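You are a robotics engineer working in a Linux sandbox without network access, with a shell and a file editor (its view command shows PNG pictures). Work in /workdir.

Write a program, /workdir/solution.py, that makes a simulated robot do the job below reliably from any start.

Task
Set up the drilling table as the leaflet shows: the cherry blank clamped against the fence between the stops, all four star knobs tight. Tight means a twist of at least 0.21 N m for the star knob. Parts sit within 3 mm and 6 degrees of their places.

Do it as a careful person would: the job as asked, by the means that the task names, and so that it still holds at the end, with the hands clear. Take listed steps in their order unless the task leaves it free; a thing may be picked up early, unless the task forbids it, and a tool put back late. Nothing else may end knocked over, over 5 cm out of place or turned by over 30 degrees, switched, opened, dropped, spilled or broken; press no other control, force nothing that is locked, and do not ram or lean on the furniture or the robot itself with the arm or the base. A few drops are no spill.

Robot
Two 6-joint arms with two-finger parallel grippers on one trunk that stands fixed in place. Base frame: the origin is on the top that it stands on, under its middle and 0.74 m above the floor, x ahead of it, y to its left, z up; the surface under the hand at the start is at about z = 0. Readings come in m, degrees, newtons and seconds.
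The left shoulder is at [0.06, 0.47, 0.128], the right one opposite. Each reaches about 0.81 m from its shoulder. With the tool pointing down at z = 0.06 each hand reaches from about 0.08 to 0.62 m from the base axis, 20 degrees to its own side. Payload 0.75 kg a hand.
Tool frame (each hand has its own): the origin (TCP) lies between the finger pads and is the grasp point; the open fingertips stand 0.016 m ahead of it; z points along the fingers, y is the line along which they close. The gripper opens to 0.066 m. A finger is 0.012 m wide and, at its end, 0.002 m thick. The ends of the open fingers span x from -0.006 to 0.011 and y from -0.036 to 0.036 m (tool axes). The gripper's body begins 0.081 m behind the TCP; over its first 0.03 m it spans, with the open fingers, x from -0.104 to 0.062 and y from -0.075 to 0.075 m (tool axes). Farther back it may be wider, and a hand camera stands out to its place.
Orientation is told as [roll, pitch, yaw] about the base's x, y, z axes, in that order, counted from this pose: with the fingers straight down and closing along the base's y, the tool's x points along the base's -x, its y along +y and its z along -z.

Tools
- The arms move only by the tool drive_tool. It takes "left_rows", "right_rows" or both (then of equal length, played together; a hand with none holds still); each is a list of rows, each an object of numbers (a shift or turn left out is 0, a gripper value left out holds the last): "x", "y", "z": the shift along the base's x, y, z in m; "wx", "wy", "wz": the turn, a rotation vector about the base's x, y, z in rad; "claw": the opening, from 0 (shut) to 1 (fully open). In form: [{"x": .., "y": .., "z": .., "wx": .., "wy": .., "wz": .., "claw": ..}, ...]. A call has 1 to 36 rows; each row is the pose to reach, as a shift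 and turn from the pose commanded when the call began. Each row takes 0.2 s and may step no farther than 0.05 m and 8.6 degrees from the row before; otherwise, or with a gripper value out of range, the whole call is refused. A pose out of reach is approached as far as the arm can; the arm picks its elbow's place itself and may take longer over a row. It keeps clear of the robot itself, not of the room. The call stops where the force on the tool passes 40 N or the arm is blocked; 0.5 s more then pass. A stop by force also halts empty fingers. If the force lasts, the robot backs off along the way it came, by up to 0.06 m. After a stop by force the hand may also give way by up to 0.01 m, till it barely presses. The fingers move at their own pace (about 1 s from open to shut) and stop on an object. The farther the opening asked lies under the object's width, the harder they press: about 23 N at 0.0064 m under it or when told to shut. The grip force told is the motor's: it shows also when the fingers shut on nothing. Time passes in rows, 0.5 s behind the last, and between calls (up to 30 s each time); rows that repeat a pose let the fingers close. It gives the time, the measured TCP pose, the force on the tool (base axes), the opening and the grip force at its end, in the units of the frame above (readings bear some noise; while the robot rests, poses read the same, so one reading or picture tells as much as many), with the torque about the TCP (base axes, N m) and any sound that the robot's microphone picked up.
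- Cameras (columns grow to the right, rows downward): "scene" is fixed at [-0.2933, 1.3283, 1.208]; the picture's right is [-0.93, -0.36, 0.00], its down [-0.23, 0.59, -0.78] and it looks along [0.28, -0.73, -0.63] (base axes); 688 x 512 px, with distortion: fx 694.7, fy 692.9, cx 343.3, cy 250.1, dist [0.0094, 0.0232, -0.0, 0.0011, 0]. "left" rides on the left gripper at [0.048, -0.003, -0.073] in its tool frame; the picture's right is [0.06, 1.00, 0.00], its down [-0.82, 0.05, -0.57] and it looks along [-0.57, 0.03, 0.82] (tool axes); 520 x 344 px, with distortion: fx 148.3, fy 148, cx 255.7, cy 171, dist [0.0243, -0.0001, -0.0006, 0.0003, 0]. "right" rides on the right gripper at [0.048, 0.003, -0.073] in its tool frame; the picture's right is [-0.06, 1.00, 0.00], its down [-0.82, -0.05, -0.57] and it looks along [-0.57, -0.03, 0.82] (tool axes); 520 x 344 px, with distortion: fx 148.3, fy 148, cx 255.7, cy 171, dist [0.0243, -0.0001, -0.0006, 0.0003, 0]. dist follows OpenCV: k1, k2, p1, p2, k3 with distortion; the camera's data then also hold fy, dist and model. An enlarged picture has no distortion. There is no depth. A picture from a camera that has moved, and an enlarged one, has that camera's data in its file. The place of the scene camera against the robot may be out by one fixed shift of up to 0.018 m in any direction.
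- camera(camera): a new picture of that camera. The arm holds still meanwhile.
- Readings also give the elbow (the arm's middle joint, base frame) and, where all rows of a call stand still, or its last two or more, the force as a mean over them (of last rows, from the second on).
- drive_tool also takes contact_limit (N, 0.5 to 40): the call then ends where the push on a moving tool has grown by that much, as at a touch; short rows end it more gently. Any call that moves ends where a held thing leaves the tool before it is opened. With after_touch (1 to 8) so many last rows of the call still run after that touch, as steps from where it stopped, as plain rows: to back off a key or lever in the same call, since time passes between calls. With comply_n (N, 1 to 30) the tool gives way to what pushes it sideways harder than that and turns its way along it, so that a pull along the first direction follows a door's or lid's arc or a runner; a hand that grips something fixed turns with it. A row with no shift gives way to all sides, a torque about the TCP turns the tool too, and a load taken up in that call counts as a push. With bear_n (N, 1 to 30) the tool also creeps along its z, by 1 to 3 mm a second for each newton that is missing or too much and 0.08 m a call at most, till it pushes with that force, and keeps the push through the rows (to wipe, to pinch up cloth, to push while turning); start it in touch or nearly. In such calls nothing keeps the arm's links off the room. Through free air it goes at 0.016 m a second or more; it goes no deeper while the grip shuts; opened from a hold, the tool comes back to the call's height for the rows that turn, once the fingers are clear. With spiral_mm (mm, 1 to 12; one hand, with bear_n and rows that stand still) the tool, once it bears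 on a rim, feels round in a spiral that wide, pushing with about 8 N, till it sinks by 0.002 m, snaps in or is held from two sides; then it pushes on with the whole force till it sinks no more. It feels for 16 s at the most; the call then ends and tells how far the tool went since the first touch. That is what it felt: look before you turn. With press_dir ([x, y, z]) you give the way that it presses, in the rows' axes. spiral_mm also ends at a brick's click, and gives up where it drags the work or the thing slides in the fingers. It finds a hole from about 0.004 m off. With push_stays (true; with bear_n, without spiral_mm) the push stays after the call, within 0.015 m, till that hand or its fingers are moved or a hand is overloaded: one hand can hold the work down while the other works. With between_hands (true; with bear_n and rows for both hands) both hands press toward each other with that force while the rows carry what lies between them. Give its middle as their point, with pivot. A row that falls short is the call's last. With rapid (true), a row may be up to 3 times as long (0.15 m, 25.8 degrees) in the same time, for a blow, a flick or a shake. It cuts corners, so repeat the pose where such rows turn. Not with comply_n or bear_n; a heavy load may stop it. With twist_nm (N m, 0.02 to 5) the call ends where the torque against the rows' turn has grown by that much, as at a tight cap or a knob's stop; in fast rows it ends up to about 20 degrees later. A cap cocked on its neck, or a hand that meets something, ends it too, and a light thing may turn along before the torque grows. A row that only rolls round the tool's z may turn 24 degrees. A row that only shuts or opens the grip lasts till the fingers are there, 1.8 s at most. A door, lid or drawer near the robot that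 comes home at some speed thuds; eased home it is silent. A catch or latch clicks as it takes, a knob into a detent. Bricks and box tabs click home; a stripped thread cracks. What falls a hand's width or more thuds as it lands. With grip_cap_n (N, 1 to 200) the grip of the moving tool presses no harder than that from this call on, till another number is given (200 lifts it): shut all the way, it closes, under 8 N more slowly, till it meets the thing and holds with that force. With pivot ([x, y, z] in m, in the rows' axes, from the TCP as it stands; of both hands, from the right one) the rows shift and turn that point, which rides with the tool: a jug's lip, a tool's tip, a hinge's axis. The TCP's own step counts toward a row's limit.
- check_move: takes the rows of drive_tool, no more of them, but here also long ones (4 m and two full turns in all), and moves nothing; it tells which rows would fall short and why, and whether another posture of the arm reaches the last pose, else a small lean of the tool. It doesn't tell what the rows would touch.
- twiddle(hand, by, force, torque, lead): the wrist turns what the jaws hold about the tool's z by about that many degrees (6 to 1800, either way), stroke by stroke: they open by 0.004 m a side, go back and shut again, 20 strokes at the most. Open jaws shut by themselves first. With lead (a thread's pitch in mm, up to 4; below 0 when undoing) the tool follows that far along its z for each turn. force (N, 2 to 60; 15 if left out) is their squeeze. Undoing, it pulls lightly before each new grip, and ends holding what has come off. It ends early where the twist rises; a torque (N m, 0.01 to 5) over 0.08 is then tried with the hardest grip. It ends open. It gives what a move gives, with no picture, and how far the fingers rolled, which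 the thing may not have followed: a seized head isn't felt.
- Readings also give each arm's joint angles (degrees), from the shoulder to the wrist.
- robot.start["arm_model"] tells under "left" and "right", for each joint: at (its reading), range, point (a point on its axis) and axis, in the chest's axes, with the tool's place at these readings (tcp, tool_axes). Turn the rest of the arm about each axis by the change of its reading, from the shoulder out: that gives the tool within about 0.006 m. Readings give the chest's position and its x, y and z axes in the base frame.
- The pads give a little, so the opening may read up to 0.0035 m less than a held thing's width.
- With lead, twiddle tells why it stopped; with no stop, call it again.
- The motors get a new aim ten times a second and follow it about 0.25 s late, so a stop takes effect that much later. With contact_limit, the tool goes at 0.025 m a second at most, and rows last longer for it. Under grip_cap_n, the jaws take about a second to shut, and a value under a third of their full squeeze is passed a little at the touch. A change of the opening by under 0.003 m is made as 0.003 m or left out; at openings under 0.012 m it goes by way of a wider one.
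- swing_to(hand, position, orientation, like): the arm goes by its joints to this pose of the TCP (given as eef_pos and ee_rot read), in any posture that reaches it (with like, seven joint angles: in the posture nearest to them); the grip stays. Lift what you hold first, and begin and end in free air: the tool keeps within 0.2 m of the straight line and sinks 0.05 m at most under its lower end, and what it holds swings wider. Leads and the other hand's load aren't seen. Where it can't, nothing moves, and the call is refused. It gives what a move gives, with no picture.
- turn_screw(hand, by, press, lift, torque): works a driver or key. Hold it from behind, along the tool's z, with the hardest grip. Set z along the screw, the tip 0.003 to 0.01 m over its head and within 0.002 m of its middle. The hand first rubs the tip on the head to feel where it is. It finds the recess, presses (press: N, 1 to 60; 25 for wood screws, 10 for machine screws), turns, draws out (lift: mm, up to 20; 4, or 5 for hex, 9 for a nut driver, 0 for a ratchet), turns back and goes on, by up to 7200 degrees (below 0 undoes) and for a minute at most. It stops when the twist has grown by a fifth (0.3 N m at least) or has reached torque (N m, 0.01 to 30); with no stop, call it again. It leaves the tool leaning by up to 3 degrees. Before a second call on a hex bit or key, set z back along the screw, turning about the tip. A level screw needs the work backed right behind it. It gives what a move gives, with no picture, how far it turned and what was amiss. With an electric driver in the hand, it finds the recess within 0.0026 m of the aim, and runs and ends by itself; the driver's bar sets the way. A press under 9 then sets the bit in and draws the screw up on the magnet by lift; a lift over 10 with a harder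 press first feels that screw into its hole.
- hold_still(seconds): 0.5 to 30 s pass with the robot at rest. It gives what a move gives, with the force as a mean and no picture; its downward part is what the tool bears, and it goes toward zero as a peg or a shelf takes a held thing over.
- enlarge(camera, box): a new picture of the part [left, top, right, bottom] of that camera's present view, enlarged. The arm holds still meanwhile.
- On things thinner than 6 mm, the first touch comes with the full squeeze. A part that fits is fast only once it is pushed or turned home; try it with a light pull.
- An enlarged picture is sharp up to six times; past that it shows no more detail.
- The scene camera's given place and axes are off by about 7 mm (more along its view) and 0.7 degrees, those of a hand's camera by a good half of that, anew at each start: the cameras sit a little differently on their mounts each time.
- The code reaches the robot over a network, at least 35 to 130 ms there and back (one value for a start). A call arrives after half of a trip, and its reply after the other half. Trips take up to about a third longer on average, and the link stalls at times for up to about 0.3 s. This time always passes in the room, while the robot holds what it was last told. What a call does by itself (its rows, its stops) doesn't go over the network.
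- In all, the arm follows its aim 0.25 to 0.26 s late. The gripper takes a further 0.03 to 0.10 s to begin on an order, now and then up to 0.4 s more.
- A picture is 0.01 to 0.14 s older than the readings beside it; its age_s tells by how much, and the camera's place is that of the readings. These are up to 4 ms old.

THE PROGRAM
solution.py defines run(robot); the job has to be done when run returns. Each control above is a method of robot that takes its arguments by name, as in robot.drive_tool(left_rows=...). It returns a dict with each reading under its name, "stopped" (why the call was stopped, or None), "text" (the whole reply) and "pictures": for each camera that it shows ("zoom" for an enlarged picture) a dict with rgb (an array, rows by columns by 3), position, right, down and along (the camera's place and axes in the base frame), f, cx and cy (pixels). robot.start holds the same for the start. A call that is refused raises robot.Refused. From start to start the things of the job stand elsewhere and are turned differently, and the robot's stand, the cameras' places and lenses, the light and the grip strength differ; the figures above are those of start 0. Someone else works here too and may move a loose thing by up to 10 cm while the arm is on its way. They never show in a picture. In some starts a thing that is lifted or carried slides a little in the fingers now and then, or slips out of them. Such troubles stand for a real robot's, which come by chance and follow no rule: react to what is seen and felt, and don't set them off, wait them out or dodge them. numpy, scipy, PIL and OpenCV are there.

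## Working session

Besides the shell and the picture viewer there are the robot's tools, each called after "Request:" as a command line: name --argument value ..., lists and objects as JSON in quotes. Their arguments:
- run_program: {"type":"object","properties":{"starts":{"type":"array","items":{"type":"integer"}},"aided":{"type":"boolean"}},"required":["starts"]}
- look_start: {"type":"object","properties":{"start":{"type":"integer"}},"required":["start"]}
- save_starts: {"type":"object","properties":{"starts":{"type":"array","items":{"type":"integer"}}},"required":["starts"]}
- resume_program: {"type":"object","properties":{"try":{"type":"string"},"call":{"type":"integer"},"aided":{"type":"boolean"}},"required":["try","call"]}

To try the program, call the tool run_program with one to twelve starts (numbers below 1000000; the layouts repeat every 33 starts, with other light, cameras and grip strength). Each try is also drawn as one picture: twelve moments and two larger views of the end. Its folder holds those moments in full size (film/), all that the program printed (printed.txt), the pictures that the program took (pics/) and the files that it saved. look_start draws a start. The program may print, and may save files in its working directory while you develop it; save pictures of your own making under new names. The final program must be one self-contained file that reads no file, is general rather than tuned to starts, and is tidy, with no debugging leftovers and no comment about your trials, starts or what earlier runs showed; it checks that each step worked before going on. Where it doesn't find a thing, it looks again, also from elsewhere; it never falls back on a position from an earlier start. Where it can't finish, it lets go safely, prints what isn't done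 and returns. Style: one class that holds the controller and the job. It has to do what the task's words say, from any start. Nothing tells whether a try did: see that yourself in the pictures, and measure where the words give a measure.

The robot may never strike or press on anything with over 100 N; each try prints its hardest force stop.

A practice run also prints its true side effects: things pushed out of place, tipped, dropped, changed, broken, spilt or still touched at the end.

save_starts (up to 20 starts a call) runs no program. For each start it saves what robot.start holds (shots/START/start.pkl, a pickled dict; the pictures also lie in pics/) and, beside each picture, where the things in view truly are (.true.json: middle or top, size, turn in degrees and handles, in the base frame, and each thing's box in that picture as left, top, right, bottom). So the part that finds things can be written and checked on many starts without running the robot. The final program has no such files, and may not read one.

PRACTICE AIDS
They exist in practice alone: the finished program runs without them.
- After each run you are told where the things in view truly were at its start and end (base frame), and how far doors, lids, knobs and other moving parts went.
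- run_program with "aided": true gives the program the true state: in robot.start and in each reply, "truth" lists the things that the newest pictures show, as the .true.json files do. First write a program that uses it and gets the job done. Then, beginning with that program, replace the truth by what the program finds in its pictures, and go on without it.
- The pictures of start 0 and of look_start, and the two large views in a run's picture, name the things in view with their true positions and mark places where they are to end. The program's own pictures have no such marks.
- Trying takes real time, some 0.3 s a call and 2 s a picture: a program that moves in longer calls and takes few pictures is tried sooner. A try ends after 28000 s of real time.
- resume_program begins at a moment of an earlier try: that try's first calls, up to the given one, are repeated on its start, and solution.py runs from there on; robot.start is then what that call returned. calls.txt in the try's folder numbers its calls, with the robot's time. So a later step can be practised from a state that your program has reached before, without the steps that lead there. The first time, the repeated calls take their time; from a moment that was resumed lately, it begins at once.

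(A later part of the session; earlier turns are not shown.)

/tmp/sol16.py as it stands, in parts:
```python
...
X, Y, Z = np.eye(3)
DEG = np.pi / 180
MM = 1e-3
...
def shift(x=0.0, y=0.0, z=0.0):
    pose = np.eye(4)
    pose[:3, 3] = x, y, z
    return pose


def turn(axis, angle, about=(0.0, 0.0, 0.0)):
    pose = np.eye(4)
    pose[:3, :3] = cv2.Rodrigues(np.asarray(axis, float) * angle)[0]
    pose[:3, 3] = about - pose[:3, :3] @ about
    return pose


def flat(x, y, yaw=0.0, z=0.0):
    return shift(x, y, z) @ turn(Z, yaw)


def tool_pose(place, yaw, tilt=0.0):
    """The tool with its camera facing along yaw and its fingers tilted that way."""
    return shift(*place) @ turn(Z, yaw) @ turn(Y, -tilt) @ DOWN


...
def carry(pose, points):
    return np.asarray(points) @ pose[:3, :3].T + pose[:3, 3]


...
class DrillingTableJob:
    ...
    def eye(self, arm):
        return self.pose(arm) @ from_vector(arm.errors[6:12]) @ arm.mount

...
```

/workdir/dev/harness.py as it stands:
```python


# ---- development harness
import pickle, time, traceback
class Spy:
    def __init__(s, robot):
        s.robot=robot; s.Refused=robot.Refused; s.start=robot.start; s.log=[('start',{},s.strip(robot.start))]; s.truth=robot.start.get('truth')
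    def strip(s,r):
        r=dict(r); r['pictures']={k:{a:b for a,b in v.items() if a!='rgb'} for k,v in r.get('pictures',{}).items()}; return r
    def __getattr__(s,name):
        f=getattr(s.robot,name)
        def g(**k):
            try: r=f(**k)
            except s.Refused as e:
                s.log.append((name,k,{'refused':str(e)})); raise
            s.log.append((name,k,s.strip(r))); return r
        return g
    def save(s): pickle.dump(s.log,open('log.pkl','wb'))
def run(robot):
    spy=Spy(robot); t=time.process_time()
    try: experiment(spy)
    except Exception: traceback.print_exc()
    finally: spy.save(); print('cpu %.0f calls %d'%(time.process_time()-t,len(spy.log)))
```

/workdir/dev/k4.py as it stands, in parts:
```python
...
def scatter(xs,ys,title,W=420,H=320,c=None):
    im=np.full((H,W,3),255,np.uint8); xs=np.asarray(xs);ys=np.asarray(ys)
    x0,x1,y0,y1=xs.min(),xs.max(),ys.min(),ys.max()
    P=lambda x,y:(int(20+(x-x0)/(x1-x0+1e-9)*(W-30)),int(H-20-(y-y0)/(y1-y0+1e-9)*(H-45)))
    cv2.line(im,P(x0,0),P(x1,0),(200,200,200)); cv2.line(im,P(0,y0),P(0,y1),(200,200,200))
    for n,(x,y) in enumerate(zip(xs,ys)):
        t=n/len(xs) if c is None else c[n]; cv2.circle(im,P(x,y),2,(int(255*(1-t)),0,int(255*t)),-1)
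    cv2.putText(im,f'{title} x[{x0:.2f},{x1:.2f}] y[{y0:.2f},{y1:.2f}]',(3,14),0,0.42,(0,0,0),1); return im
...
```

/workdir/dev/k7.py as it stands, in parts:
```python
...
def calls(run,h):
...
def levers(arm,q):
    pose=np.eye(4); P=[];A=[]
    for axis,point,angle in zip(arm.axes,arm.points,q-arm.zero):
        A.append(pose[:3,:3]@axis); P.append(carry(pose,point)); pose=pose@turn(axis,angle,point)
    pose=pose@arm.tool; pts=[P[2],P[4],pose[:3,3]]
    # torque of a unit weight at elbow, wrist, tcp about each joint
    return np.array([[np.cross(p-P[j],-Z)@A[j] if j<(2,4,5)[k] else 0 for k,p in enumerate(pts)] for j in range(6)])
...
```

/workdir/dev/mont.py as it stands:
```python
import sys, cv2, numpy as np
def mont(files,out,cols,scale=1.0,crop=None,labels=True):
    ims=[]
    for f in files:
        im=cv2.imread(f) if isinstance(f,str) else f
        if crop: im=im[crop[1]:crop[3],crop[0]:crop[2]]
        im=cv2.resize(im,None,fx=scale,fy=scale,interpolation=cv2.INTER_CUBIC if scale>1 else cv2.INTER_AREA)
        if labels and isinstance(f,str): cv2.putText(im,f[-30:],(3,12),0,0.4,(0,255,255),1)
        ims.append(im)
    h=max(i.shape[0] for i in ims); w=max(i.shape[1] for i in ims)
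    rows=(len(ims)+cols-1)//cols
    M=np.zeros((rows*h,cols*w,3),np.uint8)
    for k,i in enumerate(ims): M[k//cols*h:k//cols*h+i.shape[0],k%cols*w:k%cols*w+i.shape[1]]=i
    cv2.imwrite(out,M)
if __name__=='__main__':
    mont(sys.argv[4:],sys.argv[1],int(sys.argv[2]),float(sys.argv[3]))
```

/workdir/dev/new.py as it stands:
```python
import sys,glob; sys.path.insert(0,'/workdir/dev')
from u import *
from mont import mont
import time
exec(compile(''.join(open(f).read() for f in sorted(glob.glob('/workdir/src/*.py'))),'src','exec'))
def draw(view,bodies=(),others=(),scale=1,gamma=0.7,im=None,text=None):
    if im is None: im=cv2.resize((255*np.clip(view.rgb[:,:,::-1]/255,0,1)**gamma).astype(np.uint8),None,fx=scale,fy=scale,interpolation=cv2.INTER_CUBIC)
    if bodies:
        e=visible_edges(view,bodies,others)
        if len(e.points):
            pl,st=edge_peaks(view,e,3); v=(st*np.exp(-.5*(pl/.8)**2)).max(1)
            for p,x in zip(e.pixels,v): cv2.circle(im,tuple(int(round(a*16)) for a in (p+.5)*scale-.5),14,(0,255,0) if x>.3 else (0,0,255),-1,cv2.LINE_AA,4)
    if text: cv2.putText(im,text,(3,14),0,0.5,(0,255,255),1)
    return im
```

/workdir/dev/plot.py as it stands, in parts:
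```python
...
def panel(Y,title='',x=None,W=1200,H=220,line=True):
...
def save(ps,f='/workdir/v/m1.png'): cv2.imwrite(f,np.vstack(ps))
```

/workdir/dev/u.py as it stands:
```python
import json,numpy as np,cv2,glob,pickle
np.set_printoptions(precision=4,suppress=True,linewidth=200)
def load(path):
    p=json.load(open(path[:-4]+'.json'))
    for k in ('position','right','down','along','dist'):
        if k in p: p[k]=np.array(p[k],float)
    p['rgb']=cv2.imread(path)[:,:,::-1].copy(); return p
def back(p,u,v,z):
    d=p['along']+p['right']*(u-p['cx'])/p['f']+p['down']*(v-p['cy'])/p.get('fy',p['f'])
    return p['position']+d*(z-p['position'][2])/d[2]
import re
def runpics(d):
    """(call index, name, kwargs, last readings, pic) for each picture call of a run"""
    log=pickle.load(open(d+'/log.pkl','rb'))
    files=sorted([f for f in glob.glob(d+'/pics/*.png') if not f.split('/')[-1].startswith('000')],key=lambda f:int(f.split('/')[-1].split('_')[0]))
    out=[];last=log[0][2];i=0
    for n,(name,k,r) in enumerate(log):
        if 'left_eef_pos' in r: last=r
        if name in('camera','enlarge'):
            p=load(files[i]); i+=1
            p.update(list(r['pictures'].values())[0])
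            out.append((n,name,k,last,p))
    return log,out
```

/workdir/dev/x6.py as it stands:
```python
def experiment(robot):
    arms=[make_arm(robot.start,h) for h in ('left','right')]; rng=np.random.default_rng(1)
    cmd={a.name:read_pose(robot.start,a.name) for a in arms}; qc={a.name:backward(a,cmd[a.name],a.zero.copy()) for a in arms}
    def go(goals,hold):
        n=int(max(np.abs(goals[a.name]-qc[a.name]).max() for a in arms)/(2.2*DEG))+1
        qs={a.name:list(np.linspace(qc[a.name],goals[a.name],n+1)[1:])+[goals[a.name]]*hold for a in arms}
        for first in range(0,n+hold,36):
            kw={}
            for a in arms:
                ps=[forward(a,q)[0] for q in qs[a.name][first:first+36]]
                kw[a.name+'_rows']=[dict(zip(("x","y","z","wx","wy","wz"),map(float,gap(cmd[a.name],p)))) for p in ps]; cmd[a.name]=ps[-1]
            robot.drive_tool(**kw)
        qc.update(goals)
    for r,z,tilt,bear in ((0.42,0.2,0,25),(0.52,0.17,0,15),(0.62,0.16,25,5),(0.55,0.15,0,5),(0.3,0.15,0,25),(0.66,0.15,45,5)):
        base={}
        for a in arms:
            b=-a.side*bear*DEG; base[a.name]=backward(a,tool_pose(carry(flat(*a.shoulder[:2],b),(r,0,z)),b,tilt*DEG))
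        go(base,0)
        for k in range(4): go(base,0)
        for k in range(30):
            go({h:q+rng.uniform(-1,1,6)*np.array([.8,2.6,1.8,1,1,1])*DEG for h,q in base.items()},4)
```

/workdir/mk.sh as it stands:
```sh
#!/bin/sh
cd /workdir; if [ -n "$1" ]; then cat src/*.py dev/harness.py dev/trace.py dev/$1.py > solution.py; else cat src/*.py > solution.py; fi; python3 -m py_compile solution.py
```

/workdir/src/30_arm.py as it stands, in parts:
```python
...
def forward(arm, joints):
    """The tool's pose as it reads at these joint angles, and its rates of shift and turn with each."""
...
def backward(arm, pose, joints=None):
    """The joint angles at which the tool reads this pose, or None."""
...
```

View /workdir/v/m1.png

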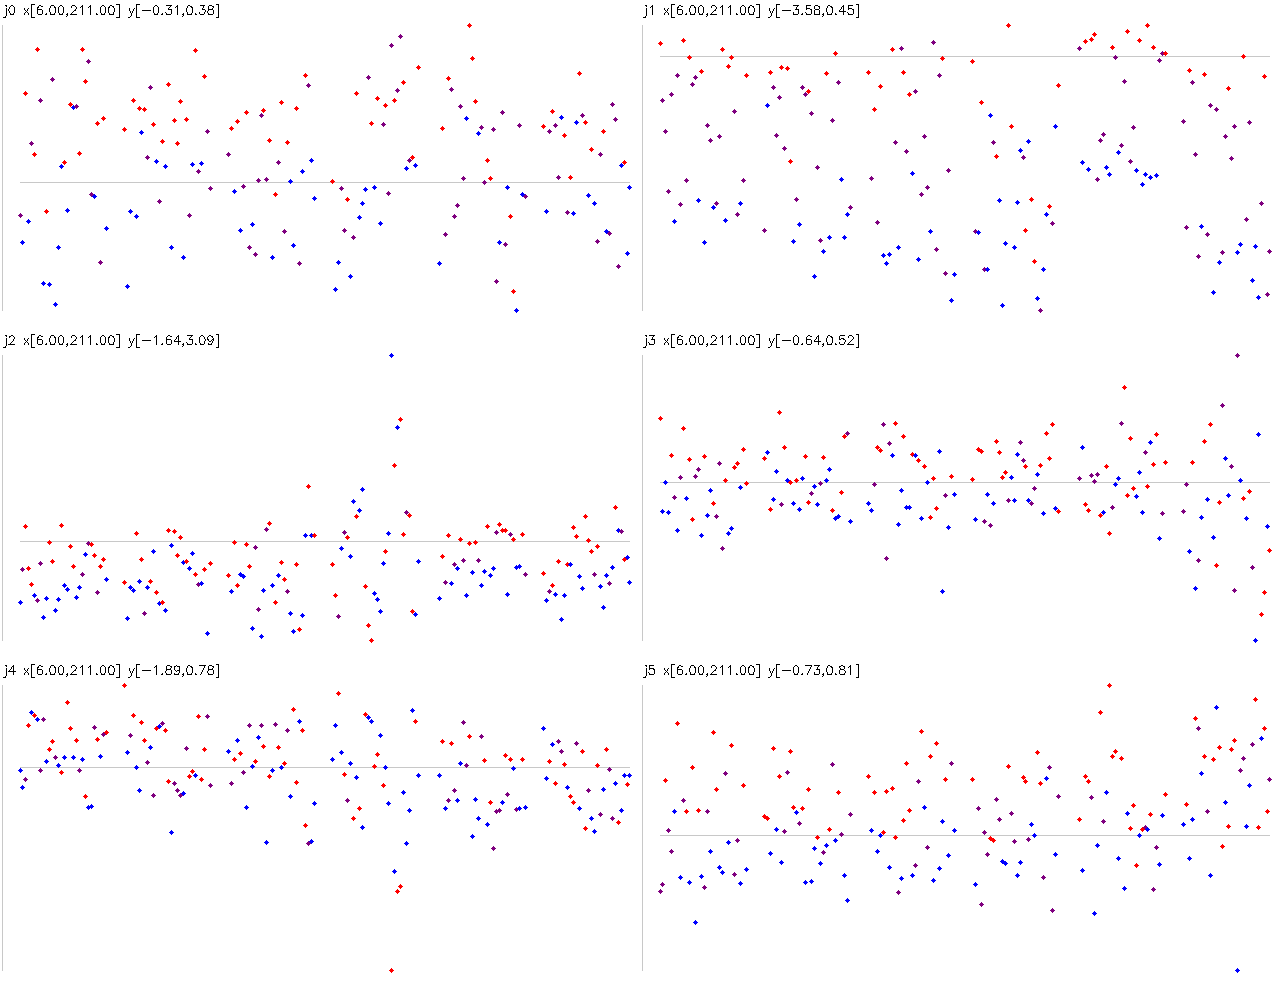

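```bash
cd /workdir/dev; cat > k10.py <<'E'
from k7 import *
for a in sys.argv[1:]:
  run,h=a.split(':'); arm,C=calls(run,h)
  x=np.array([-0.7,0.6,11.4,1.16,-0.75,0]) if h=='left' else np.array([-1.5,-1.1,6,-0.9,-0.5,0])
  for c in C:
    c.cmd=shift(*x[:3]*MM)@c.rows[-1]@turn(x[3:6]*DEG,1.0); c.qc=backward(arm,c.cmd,c.q); c.e=(c.qc-c.q)/DEG; c.d=(c.q-c.q0)/DEG
  for p,c in zip(C,C[1:]): c.dc=(c.qc-p.qc)/DEG; c.e0=p.e
  G=[];cur=[]
  for c in C[1:]:
    if len(c.rows)>4 and np.abs(c.q-c.q0).max()<6*DEG: cur.append(c)
    elif cur: G.append(cur); cur=[]
  G.append(cur)
  for g in G[:1]+G[2:3]+G[4:5]:
    print(a,'q',(g[0].q/DEG).round())
    E=np.array([c.e for c in g]); D=np.array([c.d for c in g]); DC=np.array([c.dc for c in g]); R=[]
    for j in range(6):
        s=np.clip(D[:,j]/0.15,-1,1); A=np.c_[np.ones(len(g)),s,DC[:,j]]
        m=np.abs(D[:,j])>0.15; co=np.linalg.lstsq(A[m],E[m,j],rcond=None)[0]; R.append((E[:,j]-A@co)*m)
        print('  j',j,co,'res %.2f'%R[-1][m].std())
    R=np.array(R).T; print(np.corrcoef(R.T).round(1))
    J=forward(arm,g[0].q)[1]; Rz=turn(Z,-np.arctan2(*(forward(arm,g[0].q)[0][:2,3]-arm.shoulder[:2])[::-1]))[:3,:3]
    K=R*DEG@J.T; print('  cart res',(K[:,:3]@Rz.T).std(0)/MM,(K[:,3:]@Rz.T).std(0)/DEG)
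E
python3 k10.py 018_start1:left 018_start0:right
```

```text
018_start1:left q [25. 13. 79.  2. 89. -0.]
  j 0 [ 0.02  0.15 -0.02] res 0.12
  j 1 [-1.13  1.08  0.02] res 0.18
  j 2 [-0.53  0.18  0.14] res 0.25
  j 3 [-0.02  0.04  0.06] res 0.09
  j 4 [ 0.15  0.18 -0.09] res 0.24
  j 5 [0.07 0.12 0.14] res 0.14
[[ 1.   0.   0.3 -0.4  0.   0.3]
 [ 0.   1.  -0.6  0.3  0.1 -0.2]
 [ 0.3 -0.6  1.  -0.3 -0.5  0.1]
 [-0.4  0.3 -0.3  1.   0.2 -0.3]
 [ 0.   0.1 -0.5  0.2  1.   0.2]
 [ 0.3 -0.2  0.1 -0.3  0.2  1. ]]
  cart res [0.85 0.71 0.98] [0.08 0.19 0.12]
018_start1:left q [ 4. 40. 49.  1. 69. -1.]
  j 0 [0.04 0.05 0.08] res 0.07
  j 1 [-1.53  1.16  0.04] res 0.39
  j 2 [-0.57 -0.    0.21] res 0.50
  j 3 [-0.01  0.02  0.06] res 0.13
  j 4 [-0.   -0.07  0.26] res 0.28
  j 5 [0.1  0.06 0.11] res 0.14
[[ 1.  -0.3  0.4 -0.4 -0.4  0.2]
 [-0.3  1.  -0.3 -0.   0.5 -0.1]
 [ 0.4 -0.3  1.  -0.2 -0.6  0. ]
 [-0.4 -0.  -0.2  1.   0.1 -0.4]
 [-0.4  0.5 -0.6  0.1  1.  -0.1]
 [ 0.2 -0.1  0.  -0.4 -0.1  1. ]]
  cart res [1.15 0.57 3.59] [0.1  0.46 0.12]
018_start1:left q [ 24.  -9. 114.   1.  75.  -1.]
  j 0 [0.03 0.08 0.01] res 0.17
  j 1 [-0.69  0.9   0.01] res 0.12
  j 2 [-0.28  0.3   0.03] res 0.17
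  j 3 [ 0.02 -0.06  0.14] res 0.13
  j 4 [-0.16 -0.06  0.28] res 0.14
  j 5 [0.12 0.01 0.21] res 0.19
[[ 1.   0.3 -0.2 -0.4 -0.3  0.6]
 [ 0.3  1.  -0.3  0.2 -0.3  0.1]
 [-0.2 -0.3  1.   0.2 -0.3 -0.3]
 [-0.4  0.2  0.2  1.  -0.2 -0.2]
 [-0.3 -0.3 -0.3 -0.2  1.  -0.2]
 [ 0.6  0.1 -0.3 -0.2 -0.2  1. ]]
  cart res [0.74 0.63 0.75] [0.11 0.14 0.15]
018_start0:right q [25. 12. 80. -0. 89. -0.]
  j 0 [-0.03  0.16 -0.01] res 0.10
  j 1 [-1.1   0.86  0.02] res 0.12
  j 2 [-0.41  0.16  0.16] res 0.19
  j 3 [ 0.13 -0.    0.13] res 0.12
  j 4 [ 0.16 -0.07  0.22] res 0.14
  j 5 [-0.03  0.05  0.08] res 0.16
[[ 1.  -0.1 -0.1 -0.5  0.1  0.3]
 [-0.1  1.  -0.5  0.   0.1 -0. ]
 [-0.1 -0.5  1.   0.1 -0.4  0.2]
 [-0.5  0.   0.1  1.   0.2 -0.4]
 [ 0.1  0.1 -0.4  0.2  1.  -0.1]
 [ 0.3 -0.   0.2 -0.4 -0.1  1. ]]
  cart res [0.61 0.53 0.75] [0.1  0.14 0.13]
018_start0:right q [ 4. 39. 48.  1. 68. -0.]
  j 0 [-0.05  0.1   0.04] res 0.05
  j 1 [-1.66  0.49  0.22] res 0.34
  j 2 [-0.29  0.1   0.14] res 0.41
  j 3 [0.1  0.07 0.08] res 0.14
  j 4 [-0.04 -0.14  0.33] res 0.24
  j 5 [-0.09 -0.02  0.16] res 0.15
[[ 1.  -0.2  0.1 -0.4 -0.   0.3]
 [-0.2  1.  -0.7 -0.1  0.6 -0.2]
 [ 0.1 -0.7  1.   0.  -0.6  0.1]
 [-0.4 -0.1  0.   1.   0.2 -0.2]
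 [-0.   0.6 -0.6  0.2  1.  -0.4]
 [ 0.3 -0.2  0.1 -0.2 -0.4  1. ]]
  cart res [0.9  0.46 2.  ] [0.11 0.3  0.12]
018_start0:right q [ 24. -10. 114.   2.  74.  -1.]
  j 0 [-0.12  0.08  0.02] res 0.10
  j 1 [-0.75  0.69  0.01] res 0.14
  j 2 [-0.35  0.33  0.03] res 0.18
  j 3 [ 0.11 -0.1   0.2 ] res 0.10
  j 4 [ 0.11 -0.02  0.17] res 0.16
  j 5 [-0.21 -0.06  0.21] res 0.17
[[ 1.  -0.  -0.  -0.1  0.1  0.1]
 [-0.   1.  -0.7 -0.2  0.3 -0.2]
 [-0.  -0.7  1.   0.1 -0.5 -0. ]
 [-0.1 -0.2  0.1  1.  -0.2  0.1]
 [ 0.1  0.3 -0.5 -0.2  1.  -0. ]
 [ 0.1 -0.2 -0.   0.1 -0.   1. ]]
  cart res [0.65 0.49 0.57] [0.08 0.14 0.16]
```

```bash
cd /workdir/dev; cat > k11.py <<'E'
from k7 import *
X=[];Y=[];Gi=[]
for a in sys.argv[1:]:
  run,h=a.split(':'); arm,C=calls(run,h)
  x=np.array([-0.7,0.6,11.4,1.16,-0.75,0]) if h=='left' else np.array([-1.5,-1.1,6,-0.9,-0.5,0])
  for c in C:
    c.cmd=shift(*x[:3]*MM)@c.rows[-1]@turn(x[3:6]*DEG,1.0); c.qc=backward(arm,c.cmd,c.q); c.e=(c.qc-c.q)/DEG if c.qc is not None else None
  C=[c for c in C if c.e is not None]
  for p,c in zip(C,C[1:]): c.dc=(c.qc-p.qc)/DEG
  G=[];cur=[]
  for c in C[1:]:
    if len(c.rows)>4 and np.abs(c.q-c.q0).max()<6*DEG: cur.append(c)
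    elif cur: G.append(cur); cur=[]
  G.append(cur)
  for n,g in enumerate(G):
    if g[0].q[2]<55*DEG: continue
    E=np.array([c.e for c in g]); X+=[c.dc for c in g]; Y+=list(E-E.mean(0))
X=np.array(X);Y=np.array(Y)
for j in range(6):
    b=np.array([0,.15,.3,.5,.8,1.2,2,3,9]); s=np.sign(X[:,j]); 
    print(j,[ '%.2f'%np.mean((Y[:,j]*s)[(np.abs(X[:,j])>lo)&(np.abs(X[:,j])<=hi)]) if ((np.abs(X[:,j])>lo)&(np.abs(X[:,j])<=hi)).any() else '-' for lo,hi in zip(b,b[1:])])
mont([scatter(X[:,j],Y[:,j],f'j{j}') for j in range(6)],'/workdir/v/m1.png',3,1.0)
E
python3 k11.py 018_start{0,1,5}:{left,right}
```

```text
0 ['0.04', '0.09', '0.14', '0.15', '0.14', '0.10', '-', '-']
1 ['-0.34', '-0.23', '0.01', '0.24', '0.41', '0.75', '1.04', '1.04']
2 ['0.10', '0.21', '0.15', '0.29', '0.39', '0.40', '0.45', '0.25']
3 ['0.00', '0.05', '0.13', '0.06', '0.09', '0.11', '-', '-']
4 ['0.01', '0.05', '0.07', '0.13', '0.20', '0.18', '-', '-']
5 ['0.01', '0.06', '0.12', '0.14', '0.13', '0.21', '-', '-']
```

View /workdir/v/m1.png

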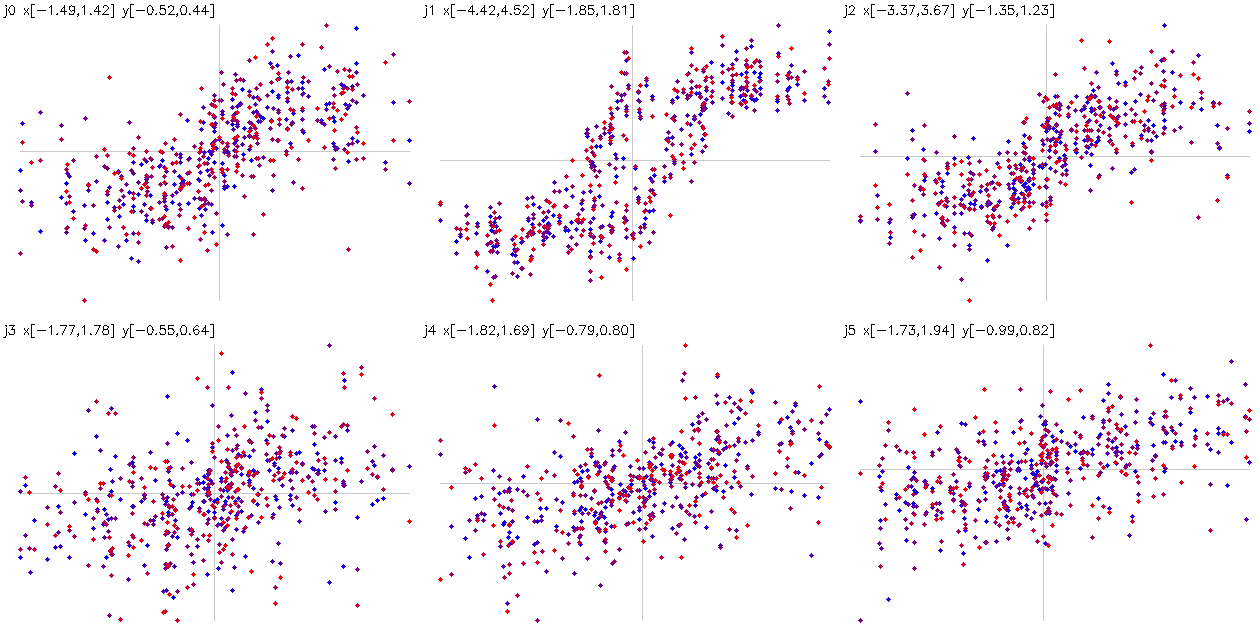

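```bash
cd /workdir; python3 - <<'E'
s=open('dev/x6.py').read()
s=s[:s.index("    for r,z,tilt")]+'''    for r,z,tilt,bear in ((0.5,0.17,0,15),):
        base={}
        for a in arms:
            b=-a.side*bear*DEG; base[a.name]=backward(a,tool_pose(carry(flat(*a.shoulder[:2],b),(r,0,z)),b,tilt*DEG))
        go(base,4)
        for j,st in ((0,0.02),(0,0.1),(0,0.5),(0,-2.0),(1,0.2),(1,-0.5),(4,0.06),(4,-0.3),(5,3)):
            for k in range(16):
                base={h:q+np.eye(6)[j]*st*DEG*(1 if h=='left' or j else -1) for h,q in base.items()}; go(base,4)
'''
open('dev/x7.py','w').write(s)
E
./mk.sh x7
```

```text
(no output)
```

Request:
run_program --starts '[1]' --aided true

```text
start 1: the program ran to its end; ended at 248 s after 145 calls; force stops 0; side effects: none; picture: runs/019_start1/film.png
truly, at the start (base frame, m): drilling table middle [0.395, 0.06, 0.044], turned -90.0 degrees; backer insert middle [0.471, 0.479, 0.009], turned -173.0 degrees; maple fence middle [0.219, 0.014, 0.029], turned 87.0 degrees; cherry rail blank middle [0.392, 0.282, 0.01], turned -5.0 degrees; stop block middle [0.058, 0.266, 0.029], turned -43.0 degrees; walnut riser middle [0.166, -0.265, 0.015], turned 69.0 degrees; hold-down arm middle [0.382, -0.373, 0.008], turned 173.0 degrees; stop block middle [0.355, 0.536, 0.029], turned 101.0 degrees; walnut riser middle [0.477, -0.192, 0.015], turned -73.0 degrees; hold-down arm middle [0.578, -0.235, 0.008], turned -154.0 degrees; star knob middle [0.244, -0.255, 0.011], turned -60.0 degrees; star knob middle [0.271, -0.41, 0.011], turned 87.0 degrees; star knob middle [0.328, -0.268, 0.011], turned -150.0 degrees; star knob middle [0.247, -0.321, 0.011], turned -19.0 degrees; drilling table leaflet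 middle [0.686, 0.14, 0.133], turned -95.0 degrees
truly, at the end (base frame, m): drilling table middle [0.395, 0.06, 0.044], turned -90.0 degrees; backer insert middle [0.471, 0.479, 0.009], turned -173.0 degrees; maple fence middle [0.219, 0.014, 0.029], turned 87.0 degrees; cherry rail blank middle [0.392, 0.282, 0.01], turned -5.0 degrees; stop block middle [0.058, 0.266, 0.029], turned -43.0 degrees; walnut riser middle [0.166, -0.265, 0.015], turned 69.0 degrees; hold-down arm middle [0.382, -0.373, 0.008], turned 173.0 degrees; stop block middle [0.355, 0.536, 0.029], turned 101.0 degrees; walnut riser middle [0.477, -0.192, 0.015], turned -73.0 degrees; hold-down arm middle [0.578, -0.235, 0.008], turned -154.0 degrees; star knob middle [0.244, -0.255, 0.011], turned -60.0 degrees; star knob middle [0.271, -0.41, 0.011], turned 87.0 degrees; star knob middle [0.328, -0.268, 0.011], turned -150.0 degrees; star knob middle [0.247, -0.321, 0.011], turned -19.0 degrees; drilling table leaflet middle [0.686, 0.14, 0.133], turned -95.0 degrees
cpu 1 calls 146
```

```bash
cd /workdir/dev; cat > k12.py <<'E'
from k7 import *
from plot import *
ps=[]
for h in ('left','right'):
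  arm,C=calls('019_start1',h); C=C[1:]
  x=np.array([-0.7,0.6,11.4,1.16,-0.75,0]) if h=='left' else np.array([-1.5,-1.1,6,-0.9,-0.5,0])
  E=[];K=[]
  for c in C:
    c.cmd=shift(*x[:3]*MM)@c.rows[-1]@turn(x[3:6]*DEG,1.0); E.append((backward(arm,c.cmd,c.q)-c.q)/DEG)
  E=np.array(E); ps+=[panel(E[:,[0,3,5]],h+' e 0,3,5',W=1500,H=230),panel(E[:,[1,2,4]],'e 1,2,4',W=1500,H=260)]
save(ps)
E
python3 k12.py
```

```text
(no output)
```

View /workdir/v/m1.png

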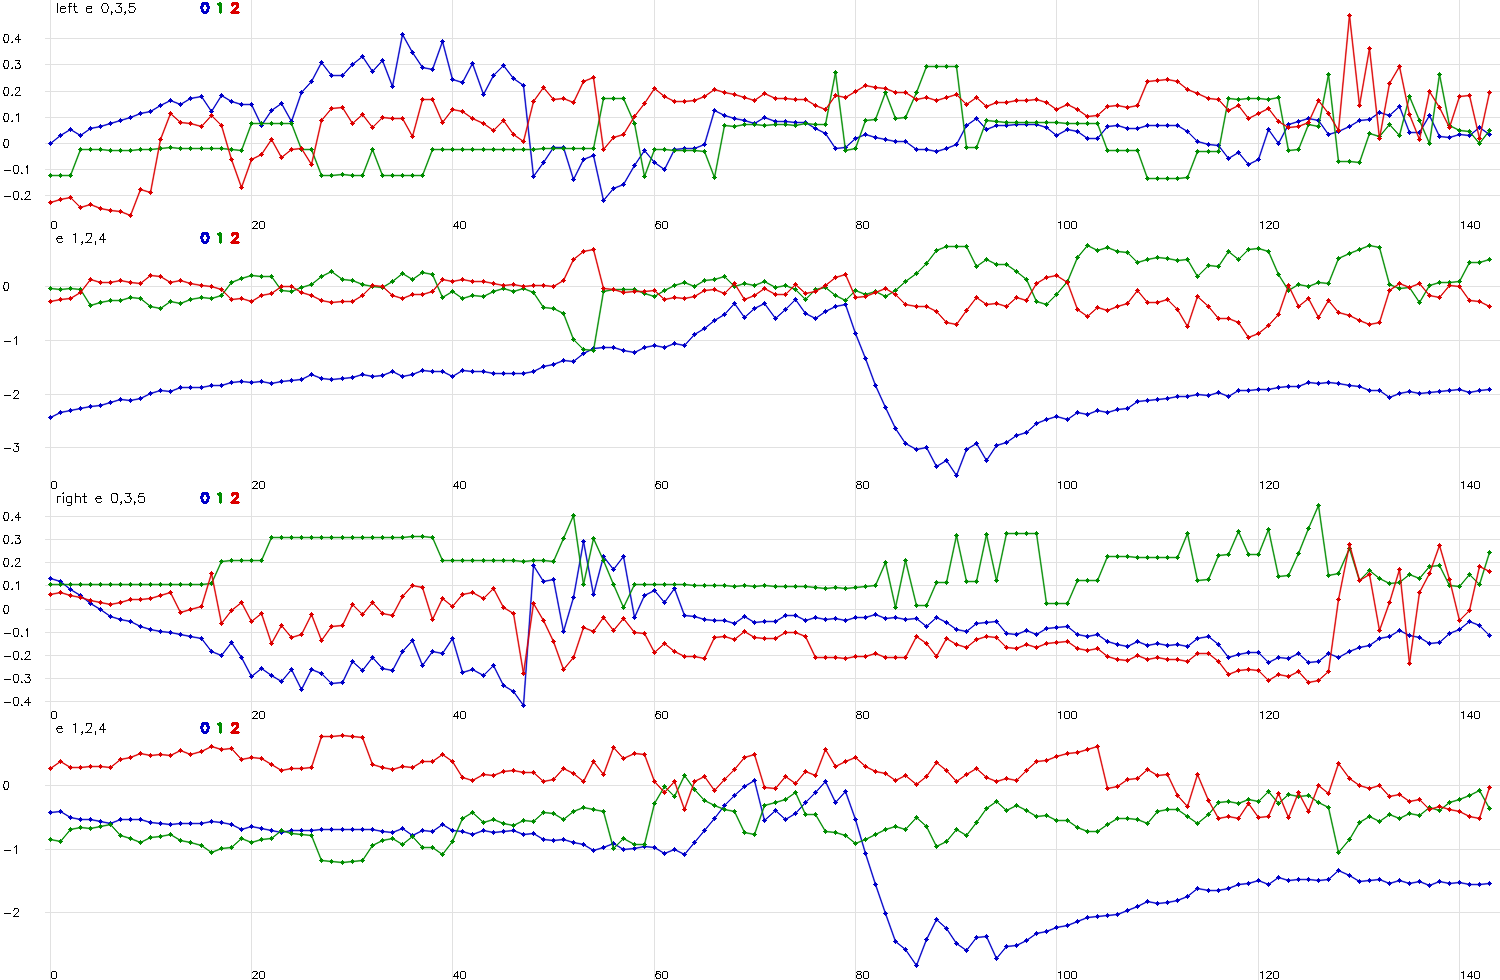

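```bash
cd /workdir/dev; cat > k13.py <<'E'
from k7 import *
def lever(arm,joints):
    axis = arm.axes[1]
    elbow = carry(turn(axis, joints[1] - arm.zero[1], arm.shoulder), arm.points[2])
    wrist = carry(turn(axis, joints[1] - arm.zero[1], arm.shoulder) @ turn(axis, joints[2] - arm.zero[2], arm.points[2]),arm.points[4])
    out=np.cross(axis,Z); return (elbow-arm.shoulder)@out,(wrist-elbow)@out
for a in sys.argv[1:]:
  run,h=a.split(':'); arm,C=calls(run,h); x=np.r_[0,0,8,0,0,0.]
  for it in range(2):
    rows=[];ys=[];S=[]
    for c in C:
        c.cmd=shift(*x[:3]*MM)@c.rows[-1]@turn(x[3:6]*DEG,1.0); c.qc=backward(arm,c.cmd,c.q)
    for p,c in zip(C,C[1:]):
        if c.qc is None or p.qc is None or len(c.rows)<5: continue
        dc=(c.qc-p.qc)/DEG; J=forward(arm,c.qc)[1]; D=np.linalg.solve(J,block_diag(np.eye(3)*MM,c.cmd[:3,:3]*DEG))/DEG
        L=levers(arm,c.q); u,f=lever(arm,c.q); t=L[4,2]
        m=np.abs(dc)>np.array([.3,2.3,.9,.3,.4,.35]); s=np.sign(dc)
        F=np.zeros((6,13)); F[1,0]=-u; F[1,1]=-f; F[2,2]=-f; F[1,3]=-t; F[2,4]=-t; F[4,5]=-t
        F[:,6:12]=np.diag(s); F[1,12]=s[1]*(u+f)
        N=D@np.diag([.6,.6,.6,.12,.12,.12])**2@D.T+np.eye(6)*.03**2
        W=np.linalg.cholesky(np.linalg.inv(N[np.ix_(m,m)])).T if m.any() else None
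        if W is None: continue
        rows.append(W@np.c_[-D,F][m]); ys.append(W@((c.qc-c.q)/DEG)[m])
    A=np.vstack(rows); y=np.concatenate(ys); p=np.linalg.lstsq(A,y,rcond=None)[0]; x=x+p[:6]
  print(a,'off',x,'sag',p[6:12],'half',p[12:],'chi %.2f'%np.std(y-A@p))
E
python3 k13.py 018_start{0,1,5}:{left,right}; python3 - <<'E'
import pickle,glob
seen=set()
for f in sorted(glob.glob('/workdir/runs/*/log.pkl')):
    for n,k,r in pickle.load(open(f,'rb')):
        s=(n,r.get('stopped'),tuple(a for a in r if 'reach' in a or 'sound' in a or 'heard' in a or 'back' in a or 'gave' in a))
        if s not in seen and (s[1] or s[2]): seen.add(s); print(f[14:25],s,[r[a] for a in s[2]])
E
```

```text
018_start0:left off [-0.26  0.7   9.73  0.98 -0.84  0.1 ] sag [ 3.53  2.84  1.23  0.99 -0.66  1.53] half [0.16 0.3  0.4  0.09 0.11 0.19 1.93] chi 1.01
018_start0:right off [-0.44 -0.97  6.34 -0.79 -0.72  0.03] sag [ 3.17  2.43  1.66 -0.53  2.1   0.87] half [0.14 0.21 0.41 0.11 0.14 0.15 1.68] chi 0.99
018_start1:left off [-0.07  0.77 14.59  1.16 -1.27  0.05] sag [ 2.78  3.66  1.99  1.32 -1.67  3.58] half [0.11 0.46 0.31 0.08 0.14 0.21 1.54] chi 1.25
018_start1:right off [-0.64 -1.52  4.2  -0.78 -0.51 -0.  ] sag [3.28 1.9  1.56 0.09 2.65 0.19] half [0.14 0.49 0.35 0.07 0.16 0.14 1.29] chi 1.30
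018_start5:left off [-1.17  1.36 11.65  1.16 -0.88  0.09] sag [ 2.88  2.93  1.26  1.3  -0.72  1.29] half [0.15 0.29 0.45 0.11 0.12 0.16 1.91] chi 1.25
018_start5:right off [-0.29 -0.28  6.89 -0.72 -0.84 -0.04] sag [3.38 2.5  1.14 0.01 1.46 1.33] half [0.14 0.35 0.4  0.11 0.15 0.12 1.69] chi 1.20
008_start0/ ('drive_tool', None, ('right hand out of reach, approached as far as the arm can',)) ['row 4 (row 4: joint 6 at its end (1 is at the shoulder); short by 0.002 m and 3.0 degrees)']
014_start0/ ('drive_tool', 'stopped in row 2 (left hand): the held thing left the tool; the commanded pose is now the measured one', ()) []
014_start0/ ('drive_tool', 'stopped in row 3 (right hand): the held thing left the tool; the commanded pose is now the measured one', ()) []
014_start0/ ('drive_tool', 'stopped in row 4 (right hand): the force on the tool passed its limit at 48 N (the readings are from after the stop); the commanded pose is now the measured one', ()) []
016_start1/ ('twiddle', 'the force on the tool changed by as much as was asked; the commanded pose is now the measured one', ()) []
016_start1/ ('twiddle', 'the arm has no room for the strokes', ()) []
016_start1/ ('twiddle', 'the jaws are shut, and hold nothing', ()) []
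017_start1/ ('drive_tool', None, ('left hand out of reach, approached as far as the arm can',)) ["row 1 (row 1: the arm can't take that pose from this posture; short by 0.0 m and 3.0 degrees)"]
017_start1/ ('drive_tool', 'stopped in row 3 (left hand): the force on the tool passed its limit at 40 N (the readings are from after the stop); the commanded pose is now the measured one', ()) []
017_start1/ ('drive_tool', None, ('heard',)) ['thud']
```

```bash
cd /workdir; timeout 550 python3 dev/replay.py 017_start1 127 133 insert
```

```text
hi
```

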